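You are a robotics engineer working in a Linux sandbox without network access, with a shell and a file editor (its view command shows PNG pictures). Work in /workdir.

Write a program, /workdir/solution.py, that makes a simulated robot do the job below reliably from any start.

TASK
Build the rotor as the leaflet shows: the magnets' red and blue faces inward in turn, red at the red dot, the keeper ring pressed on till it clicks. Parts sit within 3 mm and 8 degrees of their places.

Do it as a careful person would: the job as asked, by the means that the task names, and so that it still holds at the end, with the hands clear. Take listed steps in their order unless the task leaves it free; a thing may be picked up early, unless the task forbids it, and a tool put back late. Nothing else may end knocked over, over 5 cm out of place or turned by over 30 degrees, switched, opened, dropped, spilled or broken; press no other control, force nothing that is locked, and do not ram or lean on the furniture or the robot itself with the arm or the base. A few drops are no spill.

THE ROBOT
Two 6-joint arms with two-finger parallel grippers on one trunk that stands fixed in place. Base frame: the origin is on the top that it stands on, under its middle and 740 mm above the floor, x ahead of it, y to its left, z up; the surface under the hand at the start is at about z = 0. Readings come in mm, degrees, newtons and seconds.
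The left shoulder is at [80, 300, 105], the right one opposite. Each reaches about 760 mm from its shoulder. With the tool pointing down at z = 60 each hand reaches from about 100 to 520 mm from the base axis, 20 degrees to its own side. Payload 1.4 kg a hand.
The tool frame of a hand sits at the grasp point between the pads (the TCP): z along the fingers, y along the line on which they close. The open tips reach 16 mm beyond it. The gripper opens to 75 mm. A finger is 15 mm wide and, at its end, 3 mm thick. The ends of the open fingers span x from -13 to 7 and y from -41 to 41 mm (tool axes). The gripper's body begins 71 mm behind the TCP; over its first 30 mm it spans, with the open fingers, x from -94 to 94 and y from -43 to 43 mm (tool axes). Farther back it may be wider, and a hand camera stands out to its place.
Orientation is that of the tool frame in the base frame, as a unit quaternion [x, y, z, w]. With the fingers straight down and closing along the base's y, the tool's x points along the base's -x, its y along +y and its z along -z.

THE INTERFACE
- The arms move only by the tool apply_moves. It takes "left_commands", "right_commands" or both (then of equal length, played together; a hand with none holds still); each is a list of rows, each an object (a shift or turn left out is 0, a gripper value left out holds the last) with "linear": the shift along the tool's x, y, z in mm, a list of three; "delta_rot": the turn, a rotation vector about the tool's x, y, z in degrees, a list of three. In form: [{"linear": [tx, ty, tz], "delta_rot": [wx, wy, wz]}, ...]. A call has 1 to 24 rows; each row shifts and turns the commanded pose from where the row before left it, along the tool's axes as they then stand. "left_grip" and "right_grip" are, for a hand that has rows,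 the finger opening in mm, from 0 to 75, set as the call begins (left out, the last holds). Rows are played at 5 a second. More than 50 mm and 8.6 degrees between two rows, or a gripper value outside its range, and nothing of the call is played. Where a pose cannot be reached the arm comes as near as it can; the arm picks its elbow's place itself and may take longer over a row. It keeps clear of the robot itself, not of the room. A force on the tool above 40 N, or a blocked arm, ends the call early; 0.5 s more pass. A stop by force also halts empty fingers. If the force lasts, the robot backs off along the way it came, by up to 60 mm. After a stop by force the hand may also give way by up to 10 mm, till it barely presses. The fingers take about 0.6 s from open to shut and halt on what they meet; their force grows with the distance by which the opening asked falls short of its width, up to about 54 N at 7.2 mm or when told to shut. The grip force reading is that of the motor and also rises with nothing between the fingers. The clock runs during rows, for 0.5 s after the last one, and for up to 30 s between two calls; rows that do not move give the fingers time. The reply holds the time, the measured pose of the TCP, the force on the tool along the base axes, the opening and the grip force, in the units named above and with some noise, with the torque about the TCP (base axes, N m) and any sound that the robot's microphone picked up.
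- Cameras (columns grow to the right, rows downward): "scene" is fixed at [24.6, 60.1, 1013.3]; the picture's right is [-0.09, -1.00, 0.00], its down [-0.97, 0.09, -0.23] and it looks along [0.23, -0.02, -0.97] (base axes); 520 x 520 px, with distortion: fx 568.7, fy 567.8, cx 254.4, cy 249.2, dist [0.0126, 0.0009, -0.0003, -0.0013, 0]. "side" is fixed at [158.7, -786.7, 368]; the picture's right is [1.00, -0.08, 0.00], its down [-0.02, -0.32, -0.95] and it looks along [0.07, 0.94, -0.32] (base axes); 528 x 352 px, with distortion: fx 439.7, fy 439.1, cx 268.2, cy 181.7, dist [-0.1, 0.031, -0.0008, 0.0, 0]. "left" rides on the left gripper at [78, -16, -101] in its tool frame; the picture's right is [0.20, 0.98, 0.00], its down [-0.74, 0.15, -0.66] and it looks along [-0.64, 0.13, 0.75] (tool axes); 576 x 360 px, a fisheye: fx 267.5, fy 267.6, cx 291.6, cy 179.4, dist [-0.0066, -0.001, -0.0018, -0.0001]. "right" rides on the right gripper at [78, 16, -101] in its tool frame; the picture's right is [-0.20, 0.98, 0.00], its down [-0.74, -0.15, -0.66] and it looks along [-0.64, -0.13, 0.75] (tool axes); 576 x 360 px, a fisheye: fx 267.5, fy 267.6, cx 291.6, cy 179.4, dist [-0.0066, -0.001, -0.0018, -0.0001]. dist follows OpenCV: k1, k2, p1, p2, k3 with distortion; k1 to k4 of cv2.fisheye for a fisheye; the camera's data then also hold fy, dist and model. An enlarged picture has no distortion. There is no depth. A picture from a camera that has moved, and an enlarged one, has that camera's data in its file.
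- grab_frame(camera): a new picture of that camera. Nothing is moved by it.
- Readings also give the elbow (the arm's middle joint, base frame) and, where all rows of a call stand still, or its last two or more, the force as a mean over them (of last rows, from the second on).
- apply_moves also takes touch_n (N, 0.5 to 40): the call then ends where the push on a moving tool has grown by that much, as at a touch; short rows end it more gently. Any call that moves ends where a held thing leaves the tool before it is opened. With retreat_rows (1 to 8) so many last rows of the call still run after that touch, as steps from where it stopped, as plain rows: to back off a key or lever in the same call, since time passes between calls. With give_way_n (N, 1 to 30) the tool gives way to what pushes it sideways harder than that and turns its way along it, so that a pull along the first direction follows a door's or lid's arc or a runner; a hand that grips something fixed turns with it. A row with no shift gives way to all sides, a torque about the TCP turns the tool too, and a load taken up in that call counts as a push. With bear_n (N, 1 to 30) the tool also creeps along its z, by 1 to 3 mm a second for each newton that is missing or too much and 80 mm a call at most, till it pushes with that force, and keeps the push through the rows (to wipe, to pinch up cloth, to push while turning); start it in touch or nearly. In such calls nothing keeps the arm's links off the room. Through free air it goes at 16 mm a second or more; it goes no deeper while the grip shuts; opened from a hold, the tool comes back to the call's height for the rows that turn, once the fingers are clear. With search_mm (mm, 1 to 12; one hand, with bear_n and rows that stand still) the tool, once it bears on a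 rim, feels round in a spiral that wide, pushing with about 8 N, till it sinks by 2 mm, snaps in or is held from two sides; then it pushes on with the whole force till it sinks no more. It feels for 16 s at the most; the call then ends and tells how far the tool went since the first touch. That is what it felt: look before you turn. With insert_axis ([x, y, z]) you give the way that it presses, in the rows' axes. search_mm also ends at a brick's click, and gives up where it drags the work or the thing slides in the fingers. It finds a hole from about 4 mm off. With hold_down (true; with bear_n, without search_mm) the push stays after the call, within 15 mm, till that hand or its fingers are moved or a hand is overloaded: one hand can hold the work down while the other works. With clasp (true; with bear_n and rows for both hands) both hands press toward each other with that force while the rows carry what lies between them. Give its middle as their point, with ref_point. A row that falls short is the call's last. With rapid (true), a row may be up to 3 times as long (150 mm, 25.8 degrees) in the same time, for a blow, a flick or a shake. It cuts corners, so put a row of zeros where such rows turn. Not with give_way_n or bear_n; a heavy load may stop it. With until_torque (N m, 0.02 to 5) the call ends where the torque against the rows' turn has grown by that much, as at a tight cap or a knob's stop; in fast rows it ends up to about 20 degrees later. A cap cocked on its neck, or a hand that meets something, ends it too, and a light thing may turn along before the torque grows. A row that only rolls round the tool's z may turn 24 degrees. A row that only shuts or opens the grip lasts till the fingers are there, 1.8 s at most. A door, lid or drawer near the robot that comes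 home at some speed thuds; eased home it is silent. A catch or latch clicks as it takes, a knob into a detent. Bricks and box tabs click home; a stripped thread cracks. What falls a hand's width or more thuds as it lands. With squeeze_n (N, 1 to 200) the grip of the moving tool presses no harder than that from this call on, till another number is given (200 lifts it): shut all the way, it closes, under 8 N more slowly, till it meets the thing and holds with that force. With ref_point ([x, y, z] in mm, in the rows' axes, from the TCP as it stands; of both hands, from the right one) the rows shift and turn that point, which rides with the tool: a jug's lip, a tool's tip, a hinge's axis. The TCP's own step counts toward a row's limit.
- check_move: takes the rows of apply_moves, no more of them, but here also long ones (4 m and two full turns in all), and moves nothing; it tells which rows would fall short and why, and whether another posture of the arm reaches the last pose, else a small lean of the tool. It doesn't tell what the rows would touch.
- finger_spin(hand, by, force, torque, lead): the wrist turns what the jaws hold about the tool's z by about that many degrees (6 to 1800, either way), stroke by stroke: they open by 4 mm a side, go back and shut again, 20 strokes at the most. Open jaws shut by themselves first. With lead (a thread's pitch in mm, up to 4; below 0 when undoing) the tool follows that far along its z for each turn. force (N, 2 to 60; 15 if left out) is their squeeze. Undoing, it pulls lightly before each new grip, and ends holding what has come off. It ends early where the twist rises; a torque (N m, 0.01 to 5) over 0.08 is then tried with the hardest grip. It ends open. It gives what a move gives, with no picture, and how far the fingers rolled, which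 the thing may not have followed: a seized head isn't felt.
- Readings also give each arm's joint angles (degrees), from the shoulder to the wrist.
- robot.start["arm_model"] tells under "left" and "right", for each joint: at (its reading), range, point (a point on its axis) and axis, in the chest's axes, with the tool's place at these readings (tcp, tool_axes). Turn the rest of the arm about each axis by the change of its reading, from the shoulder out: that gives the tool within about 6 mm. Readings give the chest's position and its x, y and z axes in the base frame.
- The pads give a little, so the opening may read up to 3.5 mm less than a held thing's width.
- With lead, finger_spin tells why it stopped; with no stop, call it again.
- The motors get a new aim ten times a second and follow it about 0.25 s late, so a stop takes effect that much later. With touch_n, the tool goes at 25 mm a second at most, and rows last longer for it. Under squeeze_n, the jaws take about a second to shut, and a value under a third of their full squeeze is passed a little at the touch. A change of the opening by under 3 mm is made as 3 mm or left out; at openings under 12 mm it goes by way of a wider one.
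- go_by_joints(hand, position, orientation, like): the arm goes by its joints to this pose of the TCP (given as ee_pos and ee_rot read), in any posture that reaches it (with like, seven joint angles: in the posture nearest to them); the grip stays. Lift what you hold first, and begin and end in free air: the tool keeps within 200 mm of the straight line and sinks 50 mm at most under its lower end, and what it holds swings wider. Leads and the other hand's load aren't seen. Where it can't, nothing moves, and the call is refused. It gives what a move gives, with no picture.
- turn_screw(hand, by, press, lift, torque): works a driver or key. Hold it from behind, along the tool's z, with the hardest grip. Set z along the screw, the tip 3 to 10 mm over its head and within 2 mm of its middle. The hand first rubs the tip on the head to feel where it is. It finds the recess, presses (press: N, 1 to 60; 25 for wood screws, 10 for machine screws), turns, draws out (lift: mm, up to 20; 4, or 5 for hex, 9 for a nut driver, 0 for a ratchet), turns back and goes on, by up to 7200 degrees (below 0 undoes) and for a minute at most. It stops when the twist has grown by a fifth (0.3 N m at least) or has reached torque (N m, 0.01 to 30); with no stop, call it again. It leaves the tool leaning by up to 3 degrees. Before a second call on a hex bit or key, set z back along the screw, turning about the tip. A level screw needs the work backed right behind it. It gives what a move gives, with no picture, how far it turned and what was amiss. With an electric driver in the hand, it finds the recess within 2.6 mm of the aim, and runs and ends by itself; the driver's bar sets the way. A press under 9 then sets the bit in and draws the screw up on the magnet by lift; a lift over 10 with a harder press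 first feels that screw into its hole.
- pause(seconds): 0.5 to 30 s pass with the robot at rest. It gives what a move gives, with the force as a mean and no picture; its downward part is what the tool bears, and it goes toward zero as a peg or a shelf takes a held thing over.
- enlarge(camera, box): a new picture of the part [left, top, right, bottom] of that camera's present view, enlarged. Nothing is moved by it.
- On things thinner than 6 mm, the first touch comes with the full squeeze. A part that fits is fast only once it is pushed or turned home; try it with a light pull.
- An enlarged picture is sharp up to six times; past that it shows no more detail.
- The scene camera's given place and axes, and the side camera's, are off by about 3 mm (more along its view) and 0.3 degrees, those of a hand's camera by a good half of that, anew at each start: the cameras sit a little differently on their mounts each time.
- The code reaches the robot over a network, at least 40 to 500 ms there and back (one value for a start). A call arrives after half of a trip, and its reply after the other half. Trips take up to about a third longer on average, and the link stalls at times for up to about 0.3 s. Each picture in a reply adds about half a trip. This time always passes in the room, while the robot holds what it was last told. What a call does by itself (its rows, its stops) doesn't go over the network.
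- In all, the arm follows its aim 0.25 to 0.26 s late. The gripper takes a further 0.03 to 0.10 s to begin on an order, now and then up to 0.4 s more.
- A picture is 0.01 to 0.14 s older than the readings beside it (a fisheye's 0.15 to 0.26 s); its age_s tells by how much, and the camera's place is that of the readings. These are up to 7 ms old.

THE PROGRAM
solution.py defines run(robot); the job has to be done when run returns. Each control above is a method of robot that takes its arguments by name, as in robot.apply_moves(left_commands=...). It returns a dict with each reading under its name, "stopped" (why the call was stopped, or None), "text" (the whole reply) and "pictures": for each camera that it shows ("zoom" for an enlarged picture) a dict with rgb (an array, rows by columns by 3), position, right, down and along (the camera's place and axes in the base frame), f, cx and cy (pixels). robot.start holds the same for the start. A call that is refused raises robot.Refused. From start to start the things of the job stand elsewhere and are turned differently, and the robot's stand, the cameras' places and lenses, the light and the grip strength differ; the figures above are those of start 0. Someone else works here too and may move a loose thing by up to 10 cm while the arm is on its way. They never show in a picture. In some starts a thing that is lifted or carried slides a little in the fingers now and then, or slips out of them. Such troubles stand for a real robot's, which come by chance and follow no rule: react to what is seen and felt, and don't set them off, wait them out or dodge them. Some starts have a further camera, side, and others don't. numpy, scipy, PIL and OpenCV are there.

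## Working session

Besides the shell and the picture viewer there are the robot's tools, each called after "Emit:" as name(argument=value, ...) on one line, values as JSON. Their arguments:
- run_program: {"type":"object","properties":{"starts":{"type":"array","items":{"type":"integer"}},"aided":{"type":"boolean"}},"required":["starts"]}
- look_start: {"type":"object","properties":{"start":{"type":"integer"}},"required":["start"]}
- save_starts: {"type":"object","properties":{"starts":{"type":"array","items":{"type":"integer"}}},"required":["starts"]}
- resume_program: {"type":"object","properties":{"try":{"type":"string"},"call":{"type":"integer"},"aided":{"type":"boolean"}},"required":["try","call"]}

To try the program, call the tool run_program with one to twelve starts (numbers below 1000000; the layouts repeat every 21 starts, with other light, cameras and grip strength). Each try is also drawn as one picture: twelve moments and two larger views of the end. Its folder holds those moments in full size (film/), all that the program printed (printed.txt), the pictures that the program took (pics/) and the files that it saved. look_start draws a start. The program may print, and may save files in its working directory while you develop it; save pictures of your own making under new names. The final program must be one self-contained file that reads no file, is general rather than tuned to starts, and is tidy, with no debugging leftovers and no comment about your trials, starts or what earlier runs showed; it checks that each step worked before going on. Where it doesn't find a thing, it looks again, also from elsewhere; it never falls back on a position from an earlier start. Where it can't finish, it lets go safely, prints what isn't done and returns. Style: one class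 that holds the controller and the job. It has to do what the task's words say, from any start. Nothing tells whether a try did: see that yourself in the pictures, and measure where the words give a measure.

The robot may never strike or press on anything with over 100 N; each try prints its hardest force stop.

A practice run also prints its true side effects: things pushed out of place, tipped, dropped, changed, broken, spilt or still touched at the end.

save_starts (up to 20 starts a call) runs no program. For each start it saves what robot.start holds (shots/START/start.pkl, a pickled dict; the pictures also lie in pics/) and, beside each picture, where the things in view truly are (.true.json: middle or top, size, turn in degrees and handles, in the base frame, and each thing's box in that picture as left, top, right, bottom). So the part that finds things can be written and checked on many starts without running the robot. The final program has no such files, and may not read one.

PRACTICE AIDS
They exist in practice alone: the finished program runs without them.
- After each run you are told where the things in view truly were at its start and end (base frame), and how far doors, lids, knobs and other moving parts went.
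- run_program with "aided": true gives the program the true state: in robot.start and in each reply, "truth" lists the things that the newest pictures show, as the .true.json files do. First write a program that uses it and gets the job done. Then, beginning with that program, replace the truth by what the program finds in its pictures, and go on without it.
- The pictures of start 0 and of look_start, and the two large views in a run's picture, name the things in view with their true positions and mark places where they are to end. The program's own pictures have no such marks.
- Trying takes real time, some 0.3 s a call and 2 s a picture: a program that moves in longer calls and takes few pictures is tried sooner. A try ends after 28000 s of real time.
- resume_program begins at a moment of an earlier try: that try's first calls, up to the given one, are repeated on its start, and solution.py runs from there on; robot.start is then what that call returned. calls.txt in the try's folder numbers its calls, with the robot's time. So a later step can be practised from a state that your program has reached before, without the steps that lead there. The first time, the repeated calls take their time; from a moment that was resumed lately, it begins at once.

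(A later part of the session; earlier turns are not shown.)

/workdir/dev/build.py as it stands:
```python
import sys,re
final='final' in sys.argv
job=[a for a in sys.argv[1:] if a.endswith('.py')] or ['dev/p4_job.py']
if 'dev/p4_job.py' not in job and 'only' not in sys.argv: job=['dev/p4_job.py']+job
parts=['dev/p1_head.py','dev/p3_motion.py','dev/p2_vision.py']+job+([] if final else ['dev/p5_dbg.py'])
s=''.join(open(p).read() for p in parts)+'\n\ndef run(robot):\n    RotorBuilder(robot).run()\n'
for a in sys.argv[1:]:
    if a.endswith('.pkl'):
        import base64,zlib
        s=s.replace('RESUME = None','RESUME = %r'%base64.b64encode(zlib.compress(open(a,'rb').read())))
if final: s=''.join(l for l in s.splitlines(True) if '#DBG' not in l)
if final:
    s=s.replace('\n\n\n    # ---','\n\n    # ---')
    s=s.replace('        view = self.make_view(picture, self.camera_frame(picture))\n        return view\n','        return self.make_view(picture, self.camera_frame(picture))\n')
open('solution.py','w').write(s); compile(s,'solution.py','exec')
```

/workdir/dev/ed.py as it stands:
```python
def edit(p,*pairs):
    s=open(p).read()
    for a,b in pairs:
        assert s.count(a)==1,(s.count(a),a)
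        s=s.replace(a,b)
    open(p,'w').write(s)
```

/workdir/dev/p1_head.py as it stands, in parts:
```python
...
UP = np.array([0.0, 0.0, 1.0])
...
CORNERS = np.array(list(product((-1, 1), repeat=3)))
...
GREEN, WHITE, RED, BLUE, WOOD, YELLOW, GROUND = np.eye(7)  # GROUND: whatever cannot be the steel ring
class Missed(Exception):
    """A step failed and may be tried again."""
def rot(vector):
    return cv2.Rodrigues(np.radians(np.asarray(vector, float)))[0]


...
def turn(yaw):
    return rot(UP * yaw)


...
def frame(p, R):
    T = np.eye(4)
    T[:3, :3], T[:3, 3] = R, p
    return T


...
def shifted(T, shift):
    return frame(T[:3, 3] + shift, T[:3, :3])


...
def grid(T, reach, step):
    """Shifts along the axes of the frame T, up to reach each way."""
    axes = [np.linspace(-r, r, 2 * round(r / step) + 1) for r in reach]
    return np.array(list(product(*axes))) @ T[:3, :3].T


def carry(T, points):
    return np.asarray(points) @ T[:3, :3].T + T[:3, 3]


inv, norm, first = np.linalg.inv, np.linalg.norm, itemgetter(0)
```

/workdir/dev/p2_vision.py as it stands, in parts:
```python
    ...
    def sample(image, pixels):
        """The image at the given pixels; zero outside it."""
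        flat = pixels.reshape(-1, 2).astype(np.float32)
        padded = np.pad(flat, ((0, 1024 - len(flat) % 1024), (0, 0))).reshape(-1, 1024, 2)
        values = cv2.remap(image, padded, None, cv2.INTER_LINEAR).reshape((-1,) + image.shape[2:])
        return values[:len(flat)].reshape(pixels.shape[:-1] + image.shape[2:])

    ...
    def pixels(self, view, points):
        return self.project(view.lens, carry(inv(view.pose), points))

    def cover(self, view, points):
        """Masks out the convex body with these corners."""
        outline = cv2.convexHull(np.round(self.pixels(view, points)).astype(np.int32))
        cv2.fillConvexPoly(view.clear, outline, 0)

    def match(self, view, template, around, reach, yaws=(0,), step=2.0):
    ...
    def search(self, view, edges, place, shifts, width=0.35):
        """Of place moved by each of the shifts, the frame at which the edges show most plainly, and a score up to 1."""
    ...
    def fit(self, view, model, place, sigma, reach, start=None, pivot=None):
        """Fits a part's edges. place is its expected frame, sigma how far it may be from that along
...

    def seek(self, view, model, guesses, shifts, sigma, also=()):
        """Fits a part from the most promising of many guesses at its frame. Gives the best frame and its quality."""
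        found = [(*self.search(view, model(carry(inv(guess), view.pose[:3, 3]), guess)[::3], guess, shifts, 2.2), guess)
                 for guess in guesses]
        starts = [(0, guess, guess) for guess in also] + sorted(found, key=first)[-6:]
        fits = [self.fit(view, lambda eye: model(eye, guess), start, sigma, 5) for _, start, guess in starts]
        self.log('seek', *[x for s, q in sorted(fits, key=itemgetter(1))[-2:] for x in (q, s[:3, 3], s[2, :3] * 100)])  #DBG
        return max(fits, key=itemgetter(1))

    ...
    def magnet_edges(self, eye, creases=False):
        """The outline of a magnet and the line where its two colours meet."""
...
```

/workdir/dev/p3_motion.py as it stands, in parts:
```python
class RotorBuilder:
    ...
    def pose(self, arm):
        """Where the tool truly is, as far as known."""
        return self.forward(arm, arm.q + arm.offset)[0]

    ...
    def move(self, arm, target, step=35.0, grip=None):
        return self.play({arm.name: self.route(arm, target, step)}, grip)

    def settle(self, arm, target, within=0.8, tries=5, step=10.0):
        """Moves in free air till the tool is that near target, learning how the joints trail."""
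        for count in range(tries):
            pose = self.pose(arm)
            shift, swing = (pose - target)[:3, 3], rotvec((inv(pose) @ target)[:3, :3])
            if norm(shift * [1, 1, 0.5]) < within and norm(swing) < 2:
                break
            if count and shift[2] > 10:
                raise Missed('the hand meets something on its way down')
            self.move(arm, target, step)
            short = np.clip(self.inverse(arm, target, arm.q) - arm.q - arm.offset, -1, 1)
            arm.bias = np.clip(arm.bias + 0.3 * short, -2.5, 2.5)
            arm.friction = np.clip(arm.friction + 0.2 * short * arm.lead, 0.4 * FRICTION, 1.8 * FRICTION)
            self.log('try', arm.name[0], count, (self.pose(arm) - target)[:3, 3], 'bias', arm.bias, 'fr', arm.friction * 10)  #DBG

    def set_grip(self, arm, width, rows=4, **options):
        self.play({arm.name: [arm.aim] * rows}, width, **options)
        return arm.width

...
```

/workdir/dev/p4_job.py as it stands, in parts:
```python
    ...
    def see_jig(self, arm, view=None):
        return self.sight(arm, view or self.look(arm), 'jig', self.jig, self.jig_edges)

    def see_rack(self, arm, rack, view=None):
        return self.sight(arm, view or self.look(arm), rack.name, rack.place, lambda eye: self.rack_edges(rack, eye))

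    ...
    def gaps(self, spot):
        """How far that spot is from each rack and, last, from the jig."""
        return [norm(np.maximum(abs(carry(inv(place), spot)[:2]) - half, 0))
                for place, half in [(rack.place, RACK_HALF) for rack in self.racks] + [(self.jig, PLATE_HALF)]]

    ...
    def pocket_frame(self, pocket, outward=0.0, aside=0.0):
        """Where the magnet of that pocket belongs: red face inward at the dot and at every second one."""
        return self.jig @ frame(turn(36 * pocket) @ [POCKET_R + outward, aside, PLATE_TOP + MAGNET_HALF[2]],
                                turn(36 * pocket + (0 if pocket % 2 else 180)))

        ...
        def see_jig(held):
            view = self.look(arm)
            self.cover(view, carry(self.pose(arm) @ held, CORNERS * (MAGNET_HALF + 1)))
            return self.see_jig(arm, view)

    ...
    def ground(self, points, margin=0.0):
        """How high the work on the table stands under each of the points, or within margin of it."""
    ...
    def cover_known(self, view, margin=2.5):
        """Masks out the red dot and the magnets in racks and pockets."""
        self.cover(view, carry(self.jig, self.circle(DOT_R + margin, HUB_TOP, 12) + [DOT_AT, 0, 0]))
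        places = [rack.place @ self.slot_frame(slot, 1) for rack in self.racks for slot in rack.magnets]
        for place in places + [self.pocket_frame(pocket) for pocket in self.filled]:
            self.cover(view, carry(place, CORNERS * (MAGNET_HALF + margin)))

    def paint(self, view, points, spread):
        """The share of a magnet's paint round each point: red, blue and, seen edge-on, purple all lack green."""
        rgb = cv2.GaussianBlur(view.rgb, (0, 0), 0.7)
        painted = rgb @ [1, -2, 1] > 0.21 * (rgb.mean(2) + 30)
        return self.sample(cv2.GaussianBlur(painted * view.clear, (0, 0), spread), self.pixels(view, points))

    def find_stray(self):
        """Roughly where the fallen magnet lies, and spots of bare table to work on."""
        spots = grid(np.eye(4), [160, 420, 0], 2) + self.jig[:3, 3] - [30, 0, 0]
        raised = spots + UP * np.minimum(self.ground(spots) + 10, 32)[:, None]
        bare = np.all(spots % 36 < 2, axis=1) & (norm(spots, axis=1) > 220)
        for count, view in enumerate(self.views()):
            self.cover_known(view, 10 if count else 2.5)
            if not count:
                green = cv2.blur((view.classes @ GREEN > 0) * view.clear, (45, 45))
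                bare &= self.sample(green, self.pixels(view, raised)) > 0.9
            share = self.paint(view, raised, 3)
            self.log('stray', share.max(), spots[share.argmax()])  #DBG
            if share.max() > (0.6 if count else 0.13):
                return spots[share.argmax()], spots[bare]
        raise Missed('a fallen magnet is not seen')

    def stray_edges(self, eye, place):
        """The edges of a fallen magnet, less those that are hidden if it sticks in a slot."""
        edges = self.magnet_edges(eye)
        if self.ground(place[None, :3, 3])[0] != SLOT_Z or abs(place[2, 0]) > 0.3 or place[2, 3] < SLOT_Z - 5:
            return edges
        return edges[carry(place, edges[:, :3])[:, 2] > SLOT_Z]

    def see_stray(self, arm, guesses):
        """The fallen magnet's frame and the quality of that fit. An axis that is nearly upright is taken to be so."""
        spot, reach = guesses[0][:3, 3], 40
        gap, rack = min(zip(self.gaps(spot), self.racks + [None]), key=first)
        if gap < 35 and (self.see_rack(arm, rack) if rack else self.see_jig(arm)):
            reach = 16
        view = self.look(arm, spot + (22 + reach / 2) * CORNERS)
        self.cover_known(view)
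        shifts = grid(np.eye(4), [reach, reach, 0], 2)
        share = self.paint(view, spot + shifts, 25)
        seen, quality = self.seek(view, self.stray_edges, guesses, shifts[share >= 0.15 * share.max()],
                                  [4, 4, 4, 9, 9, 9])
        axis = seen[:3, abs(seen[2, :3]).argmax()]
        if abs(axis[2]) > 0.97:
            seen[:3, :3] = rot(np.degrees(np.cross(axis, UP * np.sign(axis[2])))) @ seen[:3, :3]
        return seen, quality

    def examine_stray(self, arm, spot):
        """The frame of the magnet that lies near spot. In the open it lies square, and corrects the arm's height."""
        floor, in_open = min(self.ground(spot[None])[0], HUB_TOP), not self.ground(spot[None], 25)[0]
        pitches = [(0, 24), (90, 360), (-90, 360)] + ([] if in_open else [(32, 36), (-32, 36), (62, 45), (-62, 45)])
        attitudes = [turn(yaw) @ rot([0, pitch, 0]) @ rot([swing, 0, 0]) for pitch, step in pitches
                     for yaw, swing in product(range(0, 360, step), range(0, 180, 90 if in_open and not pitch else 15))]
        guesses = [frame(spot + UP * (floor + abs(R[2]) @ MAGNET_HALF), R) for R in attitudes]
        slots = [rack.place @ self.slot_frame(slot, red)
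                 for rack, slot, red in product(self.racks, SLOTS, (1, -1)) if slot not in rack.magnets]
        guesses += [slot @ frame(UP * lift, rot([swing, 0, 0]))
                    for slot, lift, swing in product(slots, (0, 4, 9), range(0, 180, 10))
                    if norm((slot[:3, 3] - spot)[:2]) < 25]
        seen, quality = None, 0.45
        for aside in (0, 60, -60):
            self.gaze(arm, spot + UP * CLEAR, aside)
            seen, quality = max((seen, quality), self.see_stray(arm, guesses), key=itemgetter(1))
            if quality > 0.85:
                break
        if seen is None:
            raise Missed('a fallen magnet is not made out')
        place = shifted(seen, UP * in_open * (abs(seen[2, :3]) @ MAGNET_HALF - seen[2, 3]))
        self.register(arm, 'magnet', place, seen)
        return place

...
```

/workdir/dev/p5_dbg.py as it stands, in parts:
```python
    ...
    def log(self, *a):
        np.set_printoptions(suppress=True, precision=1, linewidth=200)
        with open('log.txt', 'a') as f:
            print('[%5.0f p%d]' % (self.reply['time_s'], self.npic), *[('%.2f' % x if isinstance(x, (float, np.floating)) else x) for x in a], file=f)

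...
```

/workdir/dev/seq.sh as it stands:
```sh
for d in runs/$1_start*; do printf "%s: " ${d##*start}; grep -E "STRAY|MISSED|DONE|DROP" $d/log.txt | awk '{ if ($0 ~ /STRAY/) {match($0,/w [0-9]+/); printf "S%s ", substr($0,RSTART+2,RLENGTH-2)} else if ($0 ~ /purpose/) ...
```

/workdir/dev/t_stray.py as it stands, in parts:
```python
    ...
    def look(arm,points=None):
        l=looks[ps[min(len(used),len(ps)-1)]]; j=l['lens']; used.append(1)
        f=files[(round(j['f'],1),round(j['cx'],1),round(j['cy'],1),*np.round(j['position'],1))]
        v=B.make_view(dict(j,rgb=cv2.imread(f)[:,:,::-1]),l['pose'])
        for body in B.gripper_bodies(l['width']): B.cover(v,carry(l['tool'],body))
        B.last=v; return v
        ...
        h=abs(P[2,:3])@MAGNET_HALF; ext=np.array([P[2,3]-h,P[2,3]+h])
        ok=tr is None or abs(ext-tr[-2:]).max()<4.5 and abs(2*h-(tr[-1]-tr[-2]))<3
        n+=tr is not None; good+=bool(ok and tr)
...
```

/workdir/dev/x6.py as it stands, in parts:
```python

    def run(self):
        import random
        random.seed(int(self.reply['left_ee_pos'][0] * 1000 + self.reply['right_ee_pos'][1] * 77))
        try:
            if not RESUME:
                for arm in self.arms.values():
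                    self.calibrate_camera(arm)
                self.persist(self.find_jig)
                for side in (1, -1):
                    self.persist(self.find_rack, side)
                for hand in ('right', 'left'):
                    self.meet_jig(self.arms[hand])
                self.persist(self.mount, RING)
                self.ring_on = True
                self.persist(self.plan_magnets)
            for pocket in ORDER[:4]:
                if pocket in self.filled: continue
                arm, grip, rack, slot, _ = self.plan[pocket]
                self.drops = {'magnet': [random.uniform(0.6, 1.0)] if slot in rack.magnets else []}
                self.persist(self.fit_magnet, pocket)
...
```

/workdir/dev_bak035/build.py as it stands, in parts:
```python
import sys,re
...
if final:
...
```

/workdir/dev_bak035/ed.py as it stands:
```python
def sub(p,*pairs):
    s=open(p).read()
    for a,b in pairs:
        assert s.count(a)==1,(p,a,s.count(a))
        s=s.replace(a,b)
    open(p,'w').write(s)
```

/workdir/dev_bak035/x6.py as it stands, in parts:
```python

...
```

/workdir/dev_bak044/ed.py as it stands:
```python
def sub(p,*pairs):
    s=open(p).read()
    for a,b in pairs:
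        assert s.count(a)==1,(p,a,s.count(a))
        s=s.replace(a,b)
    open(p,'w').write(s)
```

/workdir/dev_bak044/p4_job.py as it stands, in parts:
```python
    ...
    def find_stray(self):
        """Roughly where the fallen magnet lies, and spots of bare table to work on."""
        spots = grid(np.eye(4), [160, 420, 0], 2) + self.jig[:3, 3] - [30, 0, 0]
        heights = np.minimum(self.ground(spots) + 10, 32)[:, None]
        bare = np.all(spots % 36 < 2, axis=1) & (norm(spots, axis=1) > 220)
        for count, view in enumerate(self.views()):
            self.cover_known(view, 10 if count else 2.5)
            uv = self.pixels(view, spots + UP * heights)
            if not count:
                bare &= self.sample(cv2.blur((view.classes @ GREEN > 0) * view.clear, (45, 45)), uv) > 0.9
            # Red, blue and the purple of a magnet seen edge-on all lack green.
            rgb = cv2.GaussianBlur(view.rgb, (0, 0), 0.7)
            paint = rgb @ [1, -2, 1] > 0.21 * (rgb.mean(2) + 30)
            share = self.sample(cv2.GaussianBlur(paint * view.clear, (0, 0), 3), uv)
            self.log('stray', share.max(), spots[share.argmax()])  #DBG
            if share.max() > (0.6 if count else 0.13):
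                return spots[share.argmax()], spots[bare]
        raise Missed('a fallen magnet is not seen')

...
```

```bash
cd /workdir && python3 - <<'E'
import sys; sys.path.insert(0,'dev')
from ed import edit
edit('dev/p2_vision.py',
('''    def cover(self, view, points):
        """Masks out the convex body with these corners."""
        outline = cv2.convexHull(np.round(self.pixels(view, points)).astype(np.int32))
        cv2.fillConvexPoly(view.clear, outline, 0)
''','''    def outline(self, view, points):
        return cv2.convexHull(np.round(self.pixels(view, points)).astype(np.int32))

    def cover(self, view, points):
        """Masks out the convex body with these corners."""
        cv2.fillConvexPoly(view.clear, self.outline(view, points), 0)
'''),
('''    def seek(self, view, model, guesses, shifts, sigma, also=()):
        """Fits a part from the most promising of many guesses at its frame. Gives the best frame and its quality."""
        found = [(*self.search(view, model(carry(inv(guess), view.pose[:3, 3]), guess)[::3], guess, shifts, 2.2), guess)
                 for guess in guesses]
        starts = [(0, guess, guess) for guess in also] + sorted(found, key=first)[-6:]
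        fits = [self.fit(view, lambda eye: model(eye, guess), start, sigma, 5) for _, start, guess in starts]
''','''    def seek(self, view, model, guesses, shifts, sigma, also=(), worth=lambda place: 1):
        """Fits a part from the most promising of many guesses at its frame. Gives the best frame and its quality.
        worth weighs a frame by what the edges do not tell."""
        found = [self.search(view, model(carry(inv(guess), view.pose[:3, 3]), guess)[::3], guess, shifts, 2.2)
                 for guess in guesses]
        found = sorted(((score * worth(start), start) for score, start in found), key=first)
        starts = [*also] + [start for _, start in found[-6:]]
        fits = [self.fit(view, lambda eye: model(eye, start), start, sigma, 5) for start in starts]
        fits = [(seen, quality * worth(seen)) for seen, quality in fits]
'''))
s=open('dev/p4_job.py').read()
a=s.index('    def stray_edges('); b=s.index('    def examine_stray(')
s=s[:a]+'''    def stray_edges(self, eye, place):
        """The edges of a fallen magnet that the work does not hide."""
        edges = self.magnet_edges(eye)
        sights = carry(place, np.linspace(edges[:, :3], eye, 51)[1:11].reshape(-1, 3))
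        return edges[np.all((self.ground(sights) < sights[:, 2]).reshape(10, -1), axis=0)]

    def see_stray(self, arm, guesses):
        """The fallen magnet's frame and the quality of that fit. An axis that is nearly upright is taken to be so."""
        def accounted(place):
            """The share of the paint that the magnet accounts for at that frame."""
            edges = self.stray_edges(carry(inv(place), view.pose[:3, 3]), place)
            points = carry(place, np.vstack([edges[:, :3] + edges[:, 6:9], np.zeros(3)]))
            rest = cv2.fillConvexPoly(paint.copy(), self.outline(view, points), 0)
            return min(1, (cv2.countNonZero(paint) - cv2.countNonZero(rest)) / patch)

        spot, reach = guesses[0][:3, 3], 40
        gap, rack = min(zip(self.gaps(spot), self.racks + [None]), key=first)
        if gap < 35 and (self.see_rack(arm, rack) if rack else self.see_jig(arm)):
            reach = 16
        view = self.look(arm, spot + (22 + reach / 2) * CORNERS)
        self.cover_known(view)
        paint = np.uint8((view.classes @ (RED + BLUE) > -1) * view.clear)
        patch = cv2.connectedComponentsWithStats(paint)[2][1:, cv2.CC_STAT_AREA].max(initial=1)
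        shifts = grid(np.eye(4), [reach, reach, 0], 2)
        share = self.sample(cv2.GaussianBlur(np.float32(paint), (0, 0), 25), self.pixels(view, spot + shifts))
        seen, quality = self.seek(view, self.stray_edges, guesses, shifts[share >= 0.15 * share.max()],
                                  [4, 4, 4, 9, 9, 9], worth=accounted)
        axis = seen[:3, abs(seen[2, :3]).argmax()]
        if abs(axis[2]) > 0.97:
            seen[:3, :3] = rot(np.degrees(np.cross(axis, UP * np.sign(axis[2])))) @ seen[:3, :3]
        return seen, quality

'''+s[b:]
a=s.index('    def paint('); b=s.index('    def find_stray(')
s=s[:a]+s[b:]
open('dev/p4_job.py','w').write(s)
edit('dev/p4_job.py',
('''        raised = spots + UP * np.minimum(self.ground(spots) + 10, 32)[:, None]
''','''        heights = np.minimum(self.ground(spots) + 10, 32)[:, None]
'''),
('''            if not count:
                green = cv2.blur((view.classes @ GREEN > 0) * view.clear, (45, 45))
                bare &= self.sample(green, self.pixels(view, raised)) > 0.9
            share = self.paint(view, raised, 3)
''','''            uv = self.pixels(view, spots + UP * heights)
            if not count:
                bare &= self.sample(cv2.blur((view.classes @ GREEN > 0) * view.clear, (45, 45)), uv) > 0.9
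            # Red, blue and the purple of a magnet seen edge-on all lack green.
            rgb = cv2.GaussianBlur(view.rgb, (0, 0), 0.7)
            paint = rgb @ [1, -2, 1] > 0.21 * (rgb.mean(2) + 30)
            share = self.sample(cv2.GaussianBlur(paint * view.clear, (0, 0), 3), uv)
'''),
('''        guesses += [slot @ frame(UP * lift, rot([swing, 0, 0]))
                    for slot, lift, swing in product(slots, (0, 4, 9), range(0, 180, 10))
''','''        slots += [self.pocket_frame(pocket) @ frame(np.zeros(3), turn(yaw))
                  for pocket, yaw in product(ORDER, (0, 180)) if pocket not in self.filled]
        guesses += [slot @ frame(UP * lift, rot([swing, 0, 0]))
                    for slot, lift, swing in product(slots, (0, 4, 9), range(0, 180, 10))
'''))
E
python3 dev/build.py dev/x6.py; sed -i 's/Pool(8)/Pool(2)/; s/abs(2\*h-(tr\[-1\]-tr\[-2\]))<3/abs(2*h-(tr[-1]-tr[-2]))<(3 if h>3 else 7)/' dev/t_stray.py; export OMP_NUM_THREADS=1 OPENBLAS_NUM_THREADS=1; time python3 dev/t_stray.py 046 | cut -c1-200
```

```text
   046_start16 148 [0.84, 0.63, 0.68] [ 279.7 -360.2    2.5] [100.  -0.   0.] [0. 5.] old [0. 5.] truth None
XX 046_start3 69 [1.0] [359.1 214.3  12. ] [  0.  100.   -0.1] [ 0. 24.] old [-0. 24.] truth [359.0, 205.0, 15.0, -1.0, 0.0, 0.0, 30.0]
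XX 046_start3 115 [0.82, 0.92] [291.7 153.1  15.6] [-100.     0.2   -0.1] [13.1 18.2] old [13.1 18.1] truth [292.0, 154.0, 14.0, 62.0, 85.0, 8.0, 19.0]
XX 046_start3 127 [1.0] [364.4 215.   12. ] [ -0.  100.   -0.1] [ 0. 24.] old [-0. 24.] truth [363.0, 213.0, 15.0, 179.0, 180.0, 0.0, 30.0]
   046_start3 227 [0.81, 0.44, 0.8] [284.8  55.6  28.2] [-18.7  68.4 -70.5] [ 9.  47.5] old [22.2 60.4] truth [282.0, 55.0, 31.0, 136.0, 46.0, 12.0, 51.0]
57 of 60 with truth; 101 cases; s/look 1.4537454233704623
real	1m49.552s
user	3m29.449s
sys	0m1.237s
```

```bash
cd /workdir && python3 - <<'E'
import sys; sys.path.insert(0,'dev')
from ed import edit
edit('dev/p4_job.py',
('''            seen[:3, :3] = rot(np.degrees(np.cross(axis, UP * np.sign(axis[2])))) @ seen[:3, :3]
        return seen, quality
''','''            seen[:3, :3] = rot(np.degrees(np.cross(axis, UP * np.sign(axis[2])))) @ seen[:3, :3]
        # Edge-on, a magnet looks much the same on whichever edge it stands.
        edge_on = abs(carry(inv(seen), view.pose[:3, 3])[0]) < 30
        return seen, quality * (0.75 if edge_on else 1)
'''))
E
grep -E "STATE|DROP" runs/046_start3/log.txt | tail -9
```

```text
[  734 p107] DROP magnet 0.84
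[  738 p107] STATE missed 428
[ 1100 p151] DROP magnet 0.96
[ 1110 p151] STATE missed 639
[ 1190 p168] STATE missed 678
[ 1264 p185] STATE missed 714
[ 1336 p202] STATE missed 750
[ 1408 p219] STATE missed 790
[ 1475 p236] STATE missed 826
```

```bash
cd /workdir && python3 dev/build.py dev/x6.py runs/046_start3/state_missed_639.pkl
```

```text
(no output)
```

Emit:
resume_program(try="046_start3", call=639, aided=true)

```text
start 3: the program ran to its end; ended at 1402 s after 180 calls; force stops 0; side effects: none; picture: runs/047_start3/film.png
truly, at the start (base frame, mm): steel rotor ring middle [393.0, 279.0, 15.0], turned 171.0 degrees; rotor magnet middle [235.0, 385.0, 20.0], turned -90.0 degrees; rotor magnet middle [235.0, 345.0, 20.0], turned -90.0 degrees; rotor magnet middle [235.0, 305.0, 20.0], turned 90.0 degrees; rotor magnet middle [235.0, 265.0, 20.0], turned -90.0 degrees; rotor magnet middle [235.0, 225.0, 20.0], turned 90.0 degrees; rotor magnet middle [235.0, -65.0, 20.0], turned 90.0 degrees; rotor magnet middle [235.0, -105.0, 20.0], turned 90.0 degrees; rotor magnet middle [235.0, -145.0, 20.0], turned -90.0 degrees; rotor magnet middle [235.0, -185.0, 20.0], turned 90.0 degrees; rotor magnet middle [235.0, -225.0, 20.0], turned -90.0 degrees; keeper ring middle [384.0, -113.0, 6.0], turned 59.0 degrees; leaflet middle [641.0, -6.0, 133.0], turned -81.0 degrees
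truly, at the end (base frame, mm): steel rotor ring middle [320.0, 80.0, 25.0], turned 133.0 degrees; rotor magnet middle [235.0, 385.0, 20.0], turned -90.0 degrees; rotor magnet middle [235.0, 345.0, 20.0], turned -90.0 degrees; rotor magnet middle [281.0, 108.0, 25.0], turned 54.0 degrees; rotor magnet middle [335.0, 125.0, 25.0], turned -19.0 degrees; rotor magnet middle [367.0, 80.0, 25.0], turned -90.0 degrees; rotor magnet middle [235.0, -65.0, 20.0], turned 90.0 degrees; rotor magnet middle [235.0, -105.0, 20.0], turned 90.0 degrees; rotor magnet middle [235.0, -145.0, 20.0], turned -90.0 degrees; rotor magnet middle [235.0, -185.0, 20.0], turned 90.0 degrees; rotor magnet middle [282.0, 52.0, 25.0], turned 126.0 degrees; keeper ring middle [384.0, -113.0, 6.0], turned 59.0 degrees; long axle middle [235.0, -915.0, 101.0], turned -90.0 degrees
Fitted.
```

```bash
cd /workdir && grep -E "STRAY|seek|TRUTH stray rotor|MISSED|DONE|DROP|NOT SEATED|BLOCKED" runs/047_start3/log.txt | cut -c1-190 | head -30
```

```text
[ 1131 p4] NOT SEATED
[ 1135 p6] NOT SEATED
[ 1149 p10] seek 0.76 [284.4  57.1  28.2] [-13.8  55.5 -82. ] 0.82 [282.2  54.4  32.3] [-15.6  57.9 -80. ]
[ 1157 p12] seek 0.54 [281.2  55.4  34.3] [-13.4  76.9  62.5] 0.63 [282.4  53.   33. ] [-15.6  57.9 -80. ]
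[ 1168 p14] seek 0.75 [281.5  54.3  32.6] [-11.4  59.2 -79.8] 0.76 [279.1  57.6  33.1] [-11.9  79.8  59.1]
[ 1168 p15]    TRUTH stray rotor m [281.0, 56.0, 32.0] yaw 132.00 tilt 37 [13.0, 51.0]
[ 1168 p15] STRAY at [282.2  54.4  32.3] [-15.6  57.9 -80. ] w 5.00 tool [284.2  55.1  42.6] -53.71 0.00 put [ 301.2 -331.9   26. ] -122.85 25.00
[ 1179 p17] seek 0.71 [283.2  53.4  31.6] [-15.2  58.9 -79.4]
[ 1244 p19] seek 1.00 [ 310.4 -340.4    0. ] [-99.9  -1.6  -4.6] 1.00 [ 310.4 -340.4   -0. ] [-99.9  -1.3  -4.5]
[ 1244 p20]    TRUTH stray rotor m [311.0, -341.0, 3.0] yaw 71.00 tilt 90 [0.0, 5.0]
[ 1244 p20] STRAY at [ 310.4 -340.4    2.5] [-100.   -0.   -0.] w 24.00 tool [ 310.4 -340.4   -1.7] -18.13 0.00 put [ 325.4 -287.5   -1.7] -90.00 0.00
[ 1250 p21] seek 0.82 [ 311.1 -342.1    2.2] [-99.9  -2.2  -2.9]
[ 1294 p23] seek 1.00 [ 326.3 -291.1    0.3] [-99.9  -4.4   2.2] 1.00 [ 326.3 -291.1    0.2] [-99.9  -4.3   1.8]
[ 1294 p24]    TRUTH stray rotor m [326.0, -291.0, 3.0] yaw 0.00 tilt 90 [0.0, 5.0]
[ 1294 p24] STRAY at [ 326.3 -291.1    2.5] [-100.   -0.    0.] w 24.00 tool [ 326.4 -299.1    1.4] -89.67 38.00 put [ 326.5 -287.5   20. ] 0.00 52.00
[ 1304 p25] seek 0.66 [ 325.9 -288.6    2.1] [-99.9  -2.3   3.8]
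[ 1354 p27] seek 0.68 [ 327.2 -286.7   12.4] [-11.6  99.3   2.3] 1.00 [ 327.1 -283.7   12.2] [ -0.   -1.7 100. ]
[ 1354 p28]    TRUTH stray rotor m [327.0, -283.0, 15.0] yaw 90.00 tilt 0 [0.0, 30.0]
[ 1354 p28] STRAY at [ 327.1 -283.7   15. ] [ -0.  -0. 100.] w 5.00 tool [ 327.1 -283.7   23.5] 90.67 0.00 put
[ 1361 p29] seek 1.00 [ 327.7 -284.2   13.8] [ -0.6  -1.7 100. ]
[ 1394 p40] DONE 6
```

```bash
cd /workdir && cat dev/x7.py | head -50; python3 dev/build.py dev/x6.py
```

```text
    slip = None

    def take(self, arm, where, place, grip, thickness):
        self.move(arm, place @ grip, 4)
        self.set_grip(arm, 0, 6)
        if not max(2.0, thickness - 4) < arm.width < thickness + 4:
            raise Missed('the fingers did not close on the part')
        held, arm.load = inv(self.pose(arm)) @ place, (where, self.pose(arm))
        if self.slip:
            up, self.slip = self.slip, None
            self.log('DROP', up)
            self.move(arm, shifted(self.pose(arm), UP * up), 7)
            arm.load = None
            self.set_grip(arm, 13, 2)
            raise Missed('dropped on purpose')
        self.rise(arm, CLEAR, 7)
        return held

    def run(self):
        import random
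        random.seed(int(self.reply['left_ee_pos'][0] * 1000 + self.reply['right_ee_pos'][1] * 77))
        try:
            for arm in self.arms.values():
                self.calibrate_camera(arm)
            self.persist(self.find_jig)
            for side in (1, -1):
                self.persist(self.find_rack, side)
            for hand in ('right', 'left'):
                self.meet_jig(self.arms[hand])
            self.persist(self.mount, RING)
            self.ring_on = True
            self.persist(self.plan_magnets)
            for pocket, up in zip(ORDER, (28, 30, 42, 34)):
                self.slip = up + random.uniform(-3, 3)
                self.persist(self.fit_magnet, pocket)
                self.log('DONE', pocket)
            print('Fitted.')
        except Missed as reason:
            print('Not done:', reason, self.filled)
        self.park(*self.arms.values())
```

Emit:
run_program(starts=[24,27,29,31,34,36,38,40], aided=true)

```text
start 24: the program ran to its end; ended at 712 s after 446 calls; force stops 0; side effects: none; picture: runs/048_start24/film.png
truly, at the start (base frame, mm): steel rotor ring middle [393.0, 279.0, 15.0], turned 171.0 degrees; rotor magnet middle [235.0, 385.0, 20.0], turned -90.0 degrees; rotor magnet middle [235.0, 345.0, 20.0], turned -90.0 degrees; rotor magnet middle [235.0, 305.0, 20.0], turned 90.0 degrees; rotor magnet middle [235.0, 265.0, 20.0], turned -90.0 degrees; rotor magnet middle [235.0, 225.0, 20.0], turned 90.0 degrees; rotor magnet middle [235.0, -65.0, 20.0], turned 90.0 degrees; rotor magnet middle [235.0, -105.0, 20.0], turned 90.0 degrees; rotor magnet middle [235.0, -145.0, 20.0], turned -90.0 degrees; rotor magnet middle [235.0, -185.0, 20.0], turned 90.0 degrees; rotor magnet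 middle [235.0, -225.0, 20.0], turned -90.0 degrees; keeper ring middle [384.0, -113.0, 6.0], turned 59.0 degrees; leaflet middle [641.0, -6.0, 133.0], turned -81.0 degrees
truly, at the end (base frame, mm): steel rotor ring middle [320.0, 80.0, 25.0], turned 131.0 degrees; rotor magnet middle [235.0, 385.0, 20.0], turned -90.0 degrees; rotor magnet middle [235.0, 345.0, 20.0], turned -90.0 degrees; rotor magnet middle [282.0, 108.0, 25.0], turned 54.0 degrees; rotor magnet middle [334.0, 125.0, 25.0], turned 162.0 degrees; rotor magnet middle [367.0, 80.0, 25.0], turned -89.0 degrees; rotor magnet middle [235.0, -65.0, 20.0], turned 90.0 degrees; rotor magnet middle [235.0, -105.0, 20.0], turned 90.0 degrees; rotor magnet middle [235.0, -145.0, 20.0], turned -90.0 degrees; rotor magnet middle [235.0, -185.0, 20.0], turned 90.0 degrees; rotor magnet middle [282.0, 53.0, 25.0], turned 126.0 degrees; keeper ring middle [384.0, -113.0, 6.0], turned 59.0 degrees; long axle middle [235.0, -915.0, 101.0], turned -90.0 degrees
Fitted.

start 27: the program ran to its end; ended at 929 s after 502 calls; force stops 0; side effects: none; picture: runs/048_start27/film.png
truly, at the start (base frame, mm): steel rotor ring middle [414.0, 278.0, 15.0], turned -96.0 degrees; rotor magnet middle [235.0, 385.0, 20.0], turned -90.0 degrees; rotor magnet middle [235.0, 345.0, 20.0], turned -90.0 degrees; rotor magnet middle [235.0, 305.0, 20.0], turned 90.0 degrees; rotor magnet middle [235.0, 265.0, 20.0], turned -90.0 degrees; rotor magnet middle [235.0, 225.0, 20.0], turned 90.0 degrees; rotor magnet middle [235.0, -65.0, 20.0], turned 90.0 degrees; rotor magnet middle [235.0, -105.0, 20.0], turned 90.0 degrees; rotor magnet middle [235.0, -145.0, 20.0], turned -90.0 degrees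; rotor magnet middle [235.0, -185.0, 20.0], turned 90.0 degrees; rotor magnet middle [235.0, -225.0, 20.0], turned -90.0 degrees; keeper ring middle [459.0, -154.0, 6.0], turned -60.0 degrees; leaflet middle [644.0, 189.0, 133.0], turned -89.0 degrees
truly, at the end (base frame, mm): steel rotor ring middle [320.0, 80.0, 25.0], turned -136.0 degrees; rotor magnet middle [235.0, 385.0, 20.0], turned -90.0 degrees; rotor magnet middle [235.0, 345.0, 20.0], turned -90.0 degrees; rotor magnet middle [282.0, 108.0, 25.0], turned -126.0 degrees; rotor magnet middle [334.0, 125.0, 25.0], turned 162.0 degrees; rotor magnet middle [367.0, 80.0, 25.0], turned -90.0 degrees; rotor magnet middle [235.0, -65.0, 20.0], turned 90.0 degrees; rotor magnet middle [235.0, -105.0, 20.0], turned 90.0 degrees; rotor magnet middle [235.0, -145.0, 20.0], turned -90.0 degrees; rotor magnet middle [235.0, -185.0, 20.0], turned 90.0 degrees; rotor magnet middle [282.0, 52.0, 25.0], turned 126.0 degrees; keeper ring middle [459.0, -154.0, 6.0], turned -60.0 degrees; long axle middle [235.0, -915.0, 101.0], turned -90.0 degrees
Fitted.

start 29: the program ran to its end; ended at 992 s after 652 calls; force stops 0; side effects: none; picture: runs/048_start29/film.png
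truly, at the start (base frame, mm): steel rotor ring middle [388.0, 207.0, 15.0], turned 104.0 degrees; rotor magnet middle [235.0, 285.0, 20.0], turned -90.0 degrees; rotor magnet middle [235.0, 245.0, 20.0], turned -90.0 degrees; rotor magnet middle [235.0, 205.0, 20.0], turned 90.0 degrees; rotor magnet middle [235.0, 165.0, 20.0], turned -90.0 degrees; rotor magnet middle [235.0, 125.0, 20.0], turned 90.0 degrees; rotor magnet middle [235.0, -165.0, 20.0], turned 90.0 degrees; rotor magnet middle [235.0, -205.0, 20.0], turned 90.0 degrees; rotor magnet middle [235.0, -245.0, 20.0], turned -90.0 degrees; rotor magnet middle [235.0, -285.0, 20.0], turned 90.0 degrees; rotor magnet middle [235.0, -325.0, 20.0], turned -90.0 degrees; keeper ring middle [356.0, -275.0, 6.0], turned 137.0 degrees; leaflet middle [577.0, -160.0, 133.0], turned -91.0 degrees
truly, at the end (base frame, mm): 
Fitted.

start 31: the program ran to its end; ended at 785 s after 474 calls; force stops 0; side effects: none; picture: runs/048_start31/film.png
truly, at the start (base frame, mm): steel rotor ring middle [357.0, 211.0, 15.0], turned 132.0 degrees; rotor magnet middle [235.0, 335.0, 20.0], turned -90.0 degrees; rotor magnet middle [235.0, 295.0, 20.0], turned -90.0 degrees; rotor magnet middle [235.0, 255.0, 20.0], turned 90.0 degrees; rotor magnet middle [235.0, 215.0, 20.0], turned -90.0 degrees; rotor magnet middle [235.0, 175.0, 20.0], turned 90.0 degrees; rotor magnet middle [235.0, -115.0, 20.0], turned 90.0 degrees; rotor magnet middle [235.0, -155.0, 20.0], turned 90.0 degrees; rotor magnet middle [235.0, -195.0, 20.0], turned -90.0 degrees; rotor magnet middle [235.0, -235.0, 20.0], turned 90.0 degrees; rotor magnet middle [235.0, -275.0, 20.0], turned -90.0 degrees;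 keeper ring middle [372.0, -178.0, 6.0], turned 133.0 degrees; leaflet middle [642.0, 12.0, 133.0], turned -86.0 degrees
truly, at the end (base frame, mm): 
Fitted.

start 34: the program ran to its end; ended at 687 s after 444 calls; force stops 0; side effects: none; picture: runs/048_start34/film.png
truly, at the start (base frame, mm): steel rotor ring middle [412.0, 272.0, 15.0], turned 107.0 degrees; rotor magnet middle [235.0, 335.0, 20.0], turned -90.0 degrees; rotor magnet middle [235.0, 295.0, 20.0], turned -90.0 degrees; rotor magnet middle [235.0, 255.0, 20.0], turned 90.0 degrees; rotor magnet middle [235.0, 215.0, 20.0], turned -90.0 degrees; rotor magnet middle [235.0, 175.0, 20.0], turned 90.0 degrees; rotor magnet middle [235.0, -115.0, 20.0], turned 90.0 degrees; rotor magnet middle [235.0, -155.0, 20.0], turned 90.0 degrees; rotor magnet middle [235.0, -195.0, 20.0], turned -90.0 degrees; rotor magnet middle [235.0, -235.0, 20.0], turned 90.0 degrees; rotor magnet middle [235.0, -275.0, 20.0], turned -90.0 degrees; keeper ring middle [406.0, -172.0, 6.0], turned 68.0 degrees; leaflet middle [620.0, -57.0, 133.0], turned -93.0 degrees
truly, at the end (base frame, mm): steel rotor ring middle [320.0, 30.0, 25.0], turned 68.0 degrees; rotor magnet middle [235.0, 335.0, 20.0], turned -90.0 degrees; rotor magnet middle [235.0, 295.0, 20.0], turned -90.0 degrees; rotor magnet middle [334.0, 75.0, 25.0], turned -18.0 degrees; rotor magnet middle [367.0, 30.0, 25.0], turned -90.0 degrees; rotor magnet middle [282.0, 58.0, 25.0], turned 54.0 degrees; rotor magnet middle [235.0, -115.0, 20.0], turned 90.0 degrees; rotor magnet middle [235.0, -155.0, 20.0], turned 90.0 degrees; rotor magnet middle [235.0, -195.0, 20.0], turned -90.0 degrees; rotor magnet middle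 [282.0, 2.0, 25.0], turned 126.0 degrees; rotor magnet middle [235.0, -275.0, 20.0], turned -90.0 degrees; keeper ring middle [406.0, -172.0, 6.0], turned 68.0 degrees; long axle middle [235.0, -965.0, 101.0], turned -90.0 degrees
Fitted.

start 36: the program ran to its end; ended at 659 s after 423 calls; force stops 0; side effects: none; picture: runs/048_start36/film.png
truly, at the start (base frame, mm): steel rotor ring middle [399.0, 268.0, 15.0], turned -145.0 degrees; rotor magnet middle [235.0, 335.0, 20.0], turned -90.0 degrees; rotor magnet middle [235.0, 295.0, 20.0], turned -90.0 degrees; rotor magnet middle [235.0, 255.0, 20.0], turned 90.0 degrees; rotor magnet middle [235.0, 215.0, 20.0], turned -90.0 degrees; rotor magnet middle [235.0, 175.0, 20.0], turned 90.0 degrees; rotor magnet middle [235.0, -115.0, 20.0], turned 90.0 degrees; rotor magnet middle [235.0, -155.0, 20.0], turned 90.0 degrees; rotor magnet middle [235.0, -195.0, 20.0], turned -90.0 degrees; rotor magnet middle [235.0, -235.0, 20.0], turned 90.0 degrees; rotor magnet middle [235.0, -275.0, 20.0], turned -90.0 degrees; keeper ring middle [393.0, -158.0, 6.0], turned -50.0 degrees; leaflet middle [628.0, -1.0, 133.0], turned -84.0 degrees
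truly, at the end (base frame, mm): 
Fitted.

start 38: the program ran to its end; ended at 629 s after 391 calls; force stops 0; side effects: none; picture: runs/048_start38/film.png
truly, at the start (base frame, mm): steel rotor ring middle [404.0, 231.0, 15.0], turned 33.0 degrees; rotor magnet middle [235.0, 335.0, 20.0], turned -90.0 degrees; rotor magnet middle [235.0, 295.0, 20.0], turned -90.0 degrees; rotor magnet middle [235.0, 255.0, 20.0], turned 90.0 degrees; rotor magnet middle [235.0, 215.0, 20.0], turned -90.0 degrees; rotor magnet middle [235.0, 175.0, 20.0], turned 90.0 degrees; rotor magnet middle [235.0, -115.0, 20.0], turned 90.0 degrees; rotor magnet middle [235.0, -155.0, 20.0], turned 90.0 degrees; rotor magnet middle [235.0, -195.0, 20.0], turned -90.0 degrees; rotor magnet middle [235.0, -235.0, 20.0], turned 90.0 degrees; rotor magnet middle [235.0, -275.0, 20.0], turned -90.0 degrees; keeper ring middle [388.0, -226.0, 6.0], turned 26.0 degrees; leaflet middle [651.0, -15.0, 133.0], turned -97.0 degrees
truly, at the end (base frame, mm): steel rotor ring middle [320.0, 30.0, 25.0], turned 1.0 degrees; rotor magnet middle [235.0, 335.0, 20.0], turned -90.0 degrees; rotor magnet middle [235.0, 295.0, 20.0], turned -90.0 degrees; rotor magnet middle [335.0, 75.0, 25.0], turned -18.0 degrees; rotor magnet middle [367.0, 30.0, 25.0], turned 90.0 degrees; rotor magnet middle [282.0, 58.0, 25.0], turned 54.0 degrees; rotor magnet middle [235.0, -115.0, 20.0], turned 90.0 degrees; rotor magnet middle [235.0, -155.0, 20.0], turned 90.0 degrees; rotor magnet middle [235.0, -195.0, 20.0], turned -90.0 degrees; rotor magnet middle [235.0, -235.0, 20.0], turned 90.0 degrees; rotor magnet middle [282.0, 2.0, 25.0], turned 126.0 degrees; keeper ring middle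 [388.0, -226.0, 6.0], turned 26.0 degrees; long axle middle [235.0, -965.0, 101.0], turned -90.0 degrees
Fitted.

start 40: the program ran to its end; ended at 822 s after 493 calls; force stops 0; side effects: none; picture: runs/048_start40/film.png
truly, at the start (base frame, mm): steel rotor ring middle [387.0, 201.0, 15.0], turned 70.0 degrees; rotor magnet middle [235.0, 335.0, 20.0], turned -90.0 degrees; rotor magnet middle [235.0, 295.0, 20.0], turned -90.0 degrees; rotor magnet middle [235.0, 255.0, 20.0], turned 90.0 degrees; rotor magnet middle [235.0, 215.0, 20.0], turned -90.0 degrees; rotor magnet middle [235.0, 175.0, 20.0], turned 90.0 degrees; rotor magnet middle [235.0, -115.0, 20.0], turned 90.0 degrees; rotor magnet middle [235.0, -155.0, 20.0], turned 90.0 degrees; rotor magnet middle [235.0, -195.0, 20.0], turned -90.0 degrees; rotor magnet middle [235.0, -235.0, 20.0], turned 90.0 degrees; rotor magnet middle [235.0, -275.0, 20.0], turned -90.0 degrees; keeper ring middle [373.0, -232.0, 6.0], turned 15.0 degrees; leaflet middle [641.0, 165.0, 133.0], turned -92.0 degrees
truly, at the end (base frame, mm): steel rotor ring middle [320.0, 30.0, 25.0], turned 44.0 degrees; rotor magnet middle [235.0, 335.0, 20.0], turned -90.0 degrees; rotor magnet middle [235.0, 295.0, 20.0], turned -90.0 degrees; rotor magnet middle [334.0, 75.0, 25.0], turned -18.0 degrees; rotor magnet middle [367.0, 30.0, 25.0], turned -90.0 degrees; rotor magnet middle [282.0, 58.0, 25.0], turned -126.0 degrees; rotor magnet middle [235.0, -115.0, 20.0], turned 90.0 degrees; rotor magnet middle [235.0, -155.0, 20.0], turned 90.0 degrees; rotor magnet middle [235.0, -195.0, 20.0], turned -90.0 degrees; rotor magnet middle [282.0, 2.0, 25.0], turned 126.0 degrees; rotor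 magnet middle [235.0, -275.0, 20.0], turned -90.0 degrees; keeper ring middle [373.0, -232.0, 6.0], turned 15.0 degrees; long axle middle [235.0, -965.0, 101.0], turned -90.0 degrees
Fitted.
```

```bash
cd /workdir && bash dev/seq.sh 048
```

```text
24: S30 S24 S5 | S24 M S24 S24 S5 | S5 | S5 | 
27: S5 | S5 S24 S5 | S24 S24 S5 | S5 S24 S5 | 
29: S24 M S30 S24 S24 S5 | S30 S24 S5 | S5 S24 S5 | S5 | 
31: | S24 S24 S5 | S24 S24 S5 | S30 S5 S24 S5 | 
34: S5 | S24 S5 | S24 S24 S5 | S24 S5 | 
36: S5 S24 S5 | S30 S24 S5 | S5 | S5 | 
38: S5 | S5 | S30 S24 S5 | S24 S5 | 
40: S30 S24 S5 | S5 S24 S5 | S5 | S5 S24 S5 | 
```

```bash
cd /workdir && python3 - <<'E'
s=open('dev/x7.py').read()
s=s.replace('''            for pocket, up in zip(ORDER, (28, 30, 42, 34)):
                self.slip = up + random.uniform(-3, 3)
''','''            for pocket, up in zip(ORDER, (20, 29, 36, 0, 0)):
                self.slip = up and up + random.uniform(-3, 3)
                self.late = None if up else [random.uniform(-6, 6), random.uniform(-6, 6), random.uniform(0, 10)]
''')
s+='''
    late = None

    def settle(self, arm, target, within=0.8, tries=5, step=10.0):
        if self.late and within == 0.9:
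            shift, self.late = self.late, None
            self.log('DROP late', np.array(shift))
            self.move(arm, shifted(target, shift), 10)
            arm.load = None
            self.set_grip(arm, 13, 2)
            raise Missed('dropped on purpose')
        return self.settle0(arm, target, within, tries, step)
'''
m=open('dev/p3_motion.py').read()
a=m.index('    def settle('); b=m.index('    def set_grip(')
s+='\n'+m[a:b].replace('def settle(','def settle0(')
open('dev/x10.py','w').write(s)
E
python3 dev/build.py dev/x10.py
```

```text
(no output)
```

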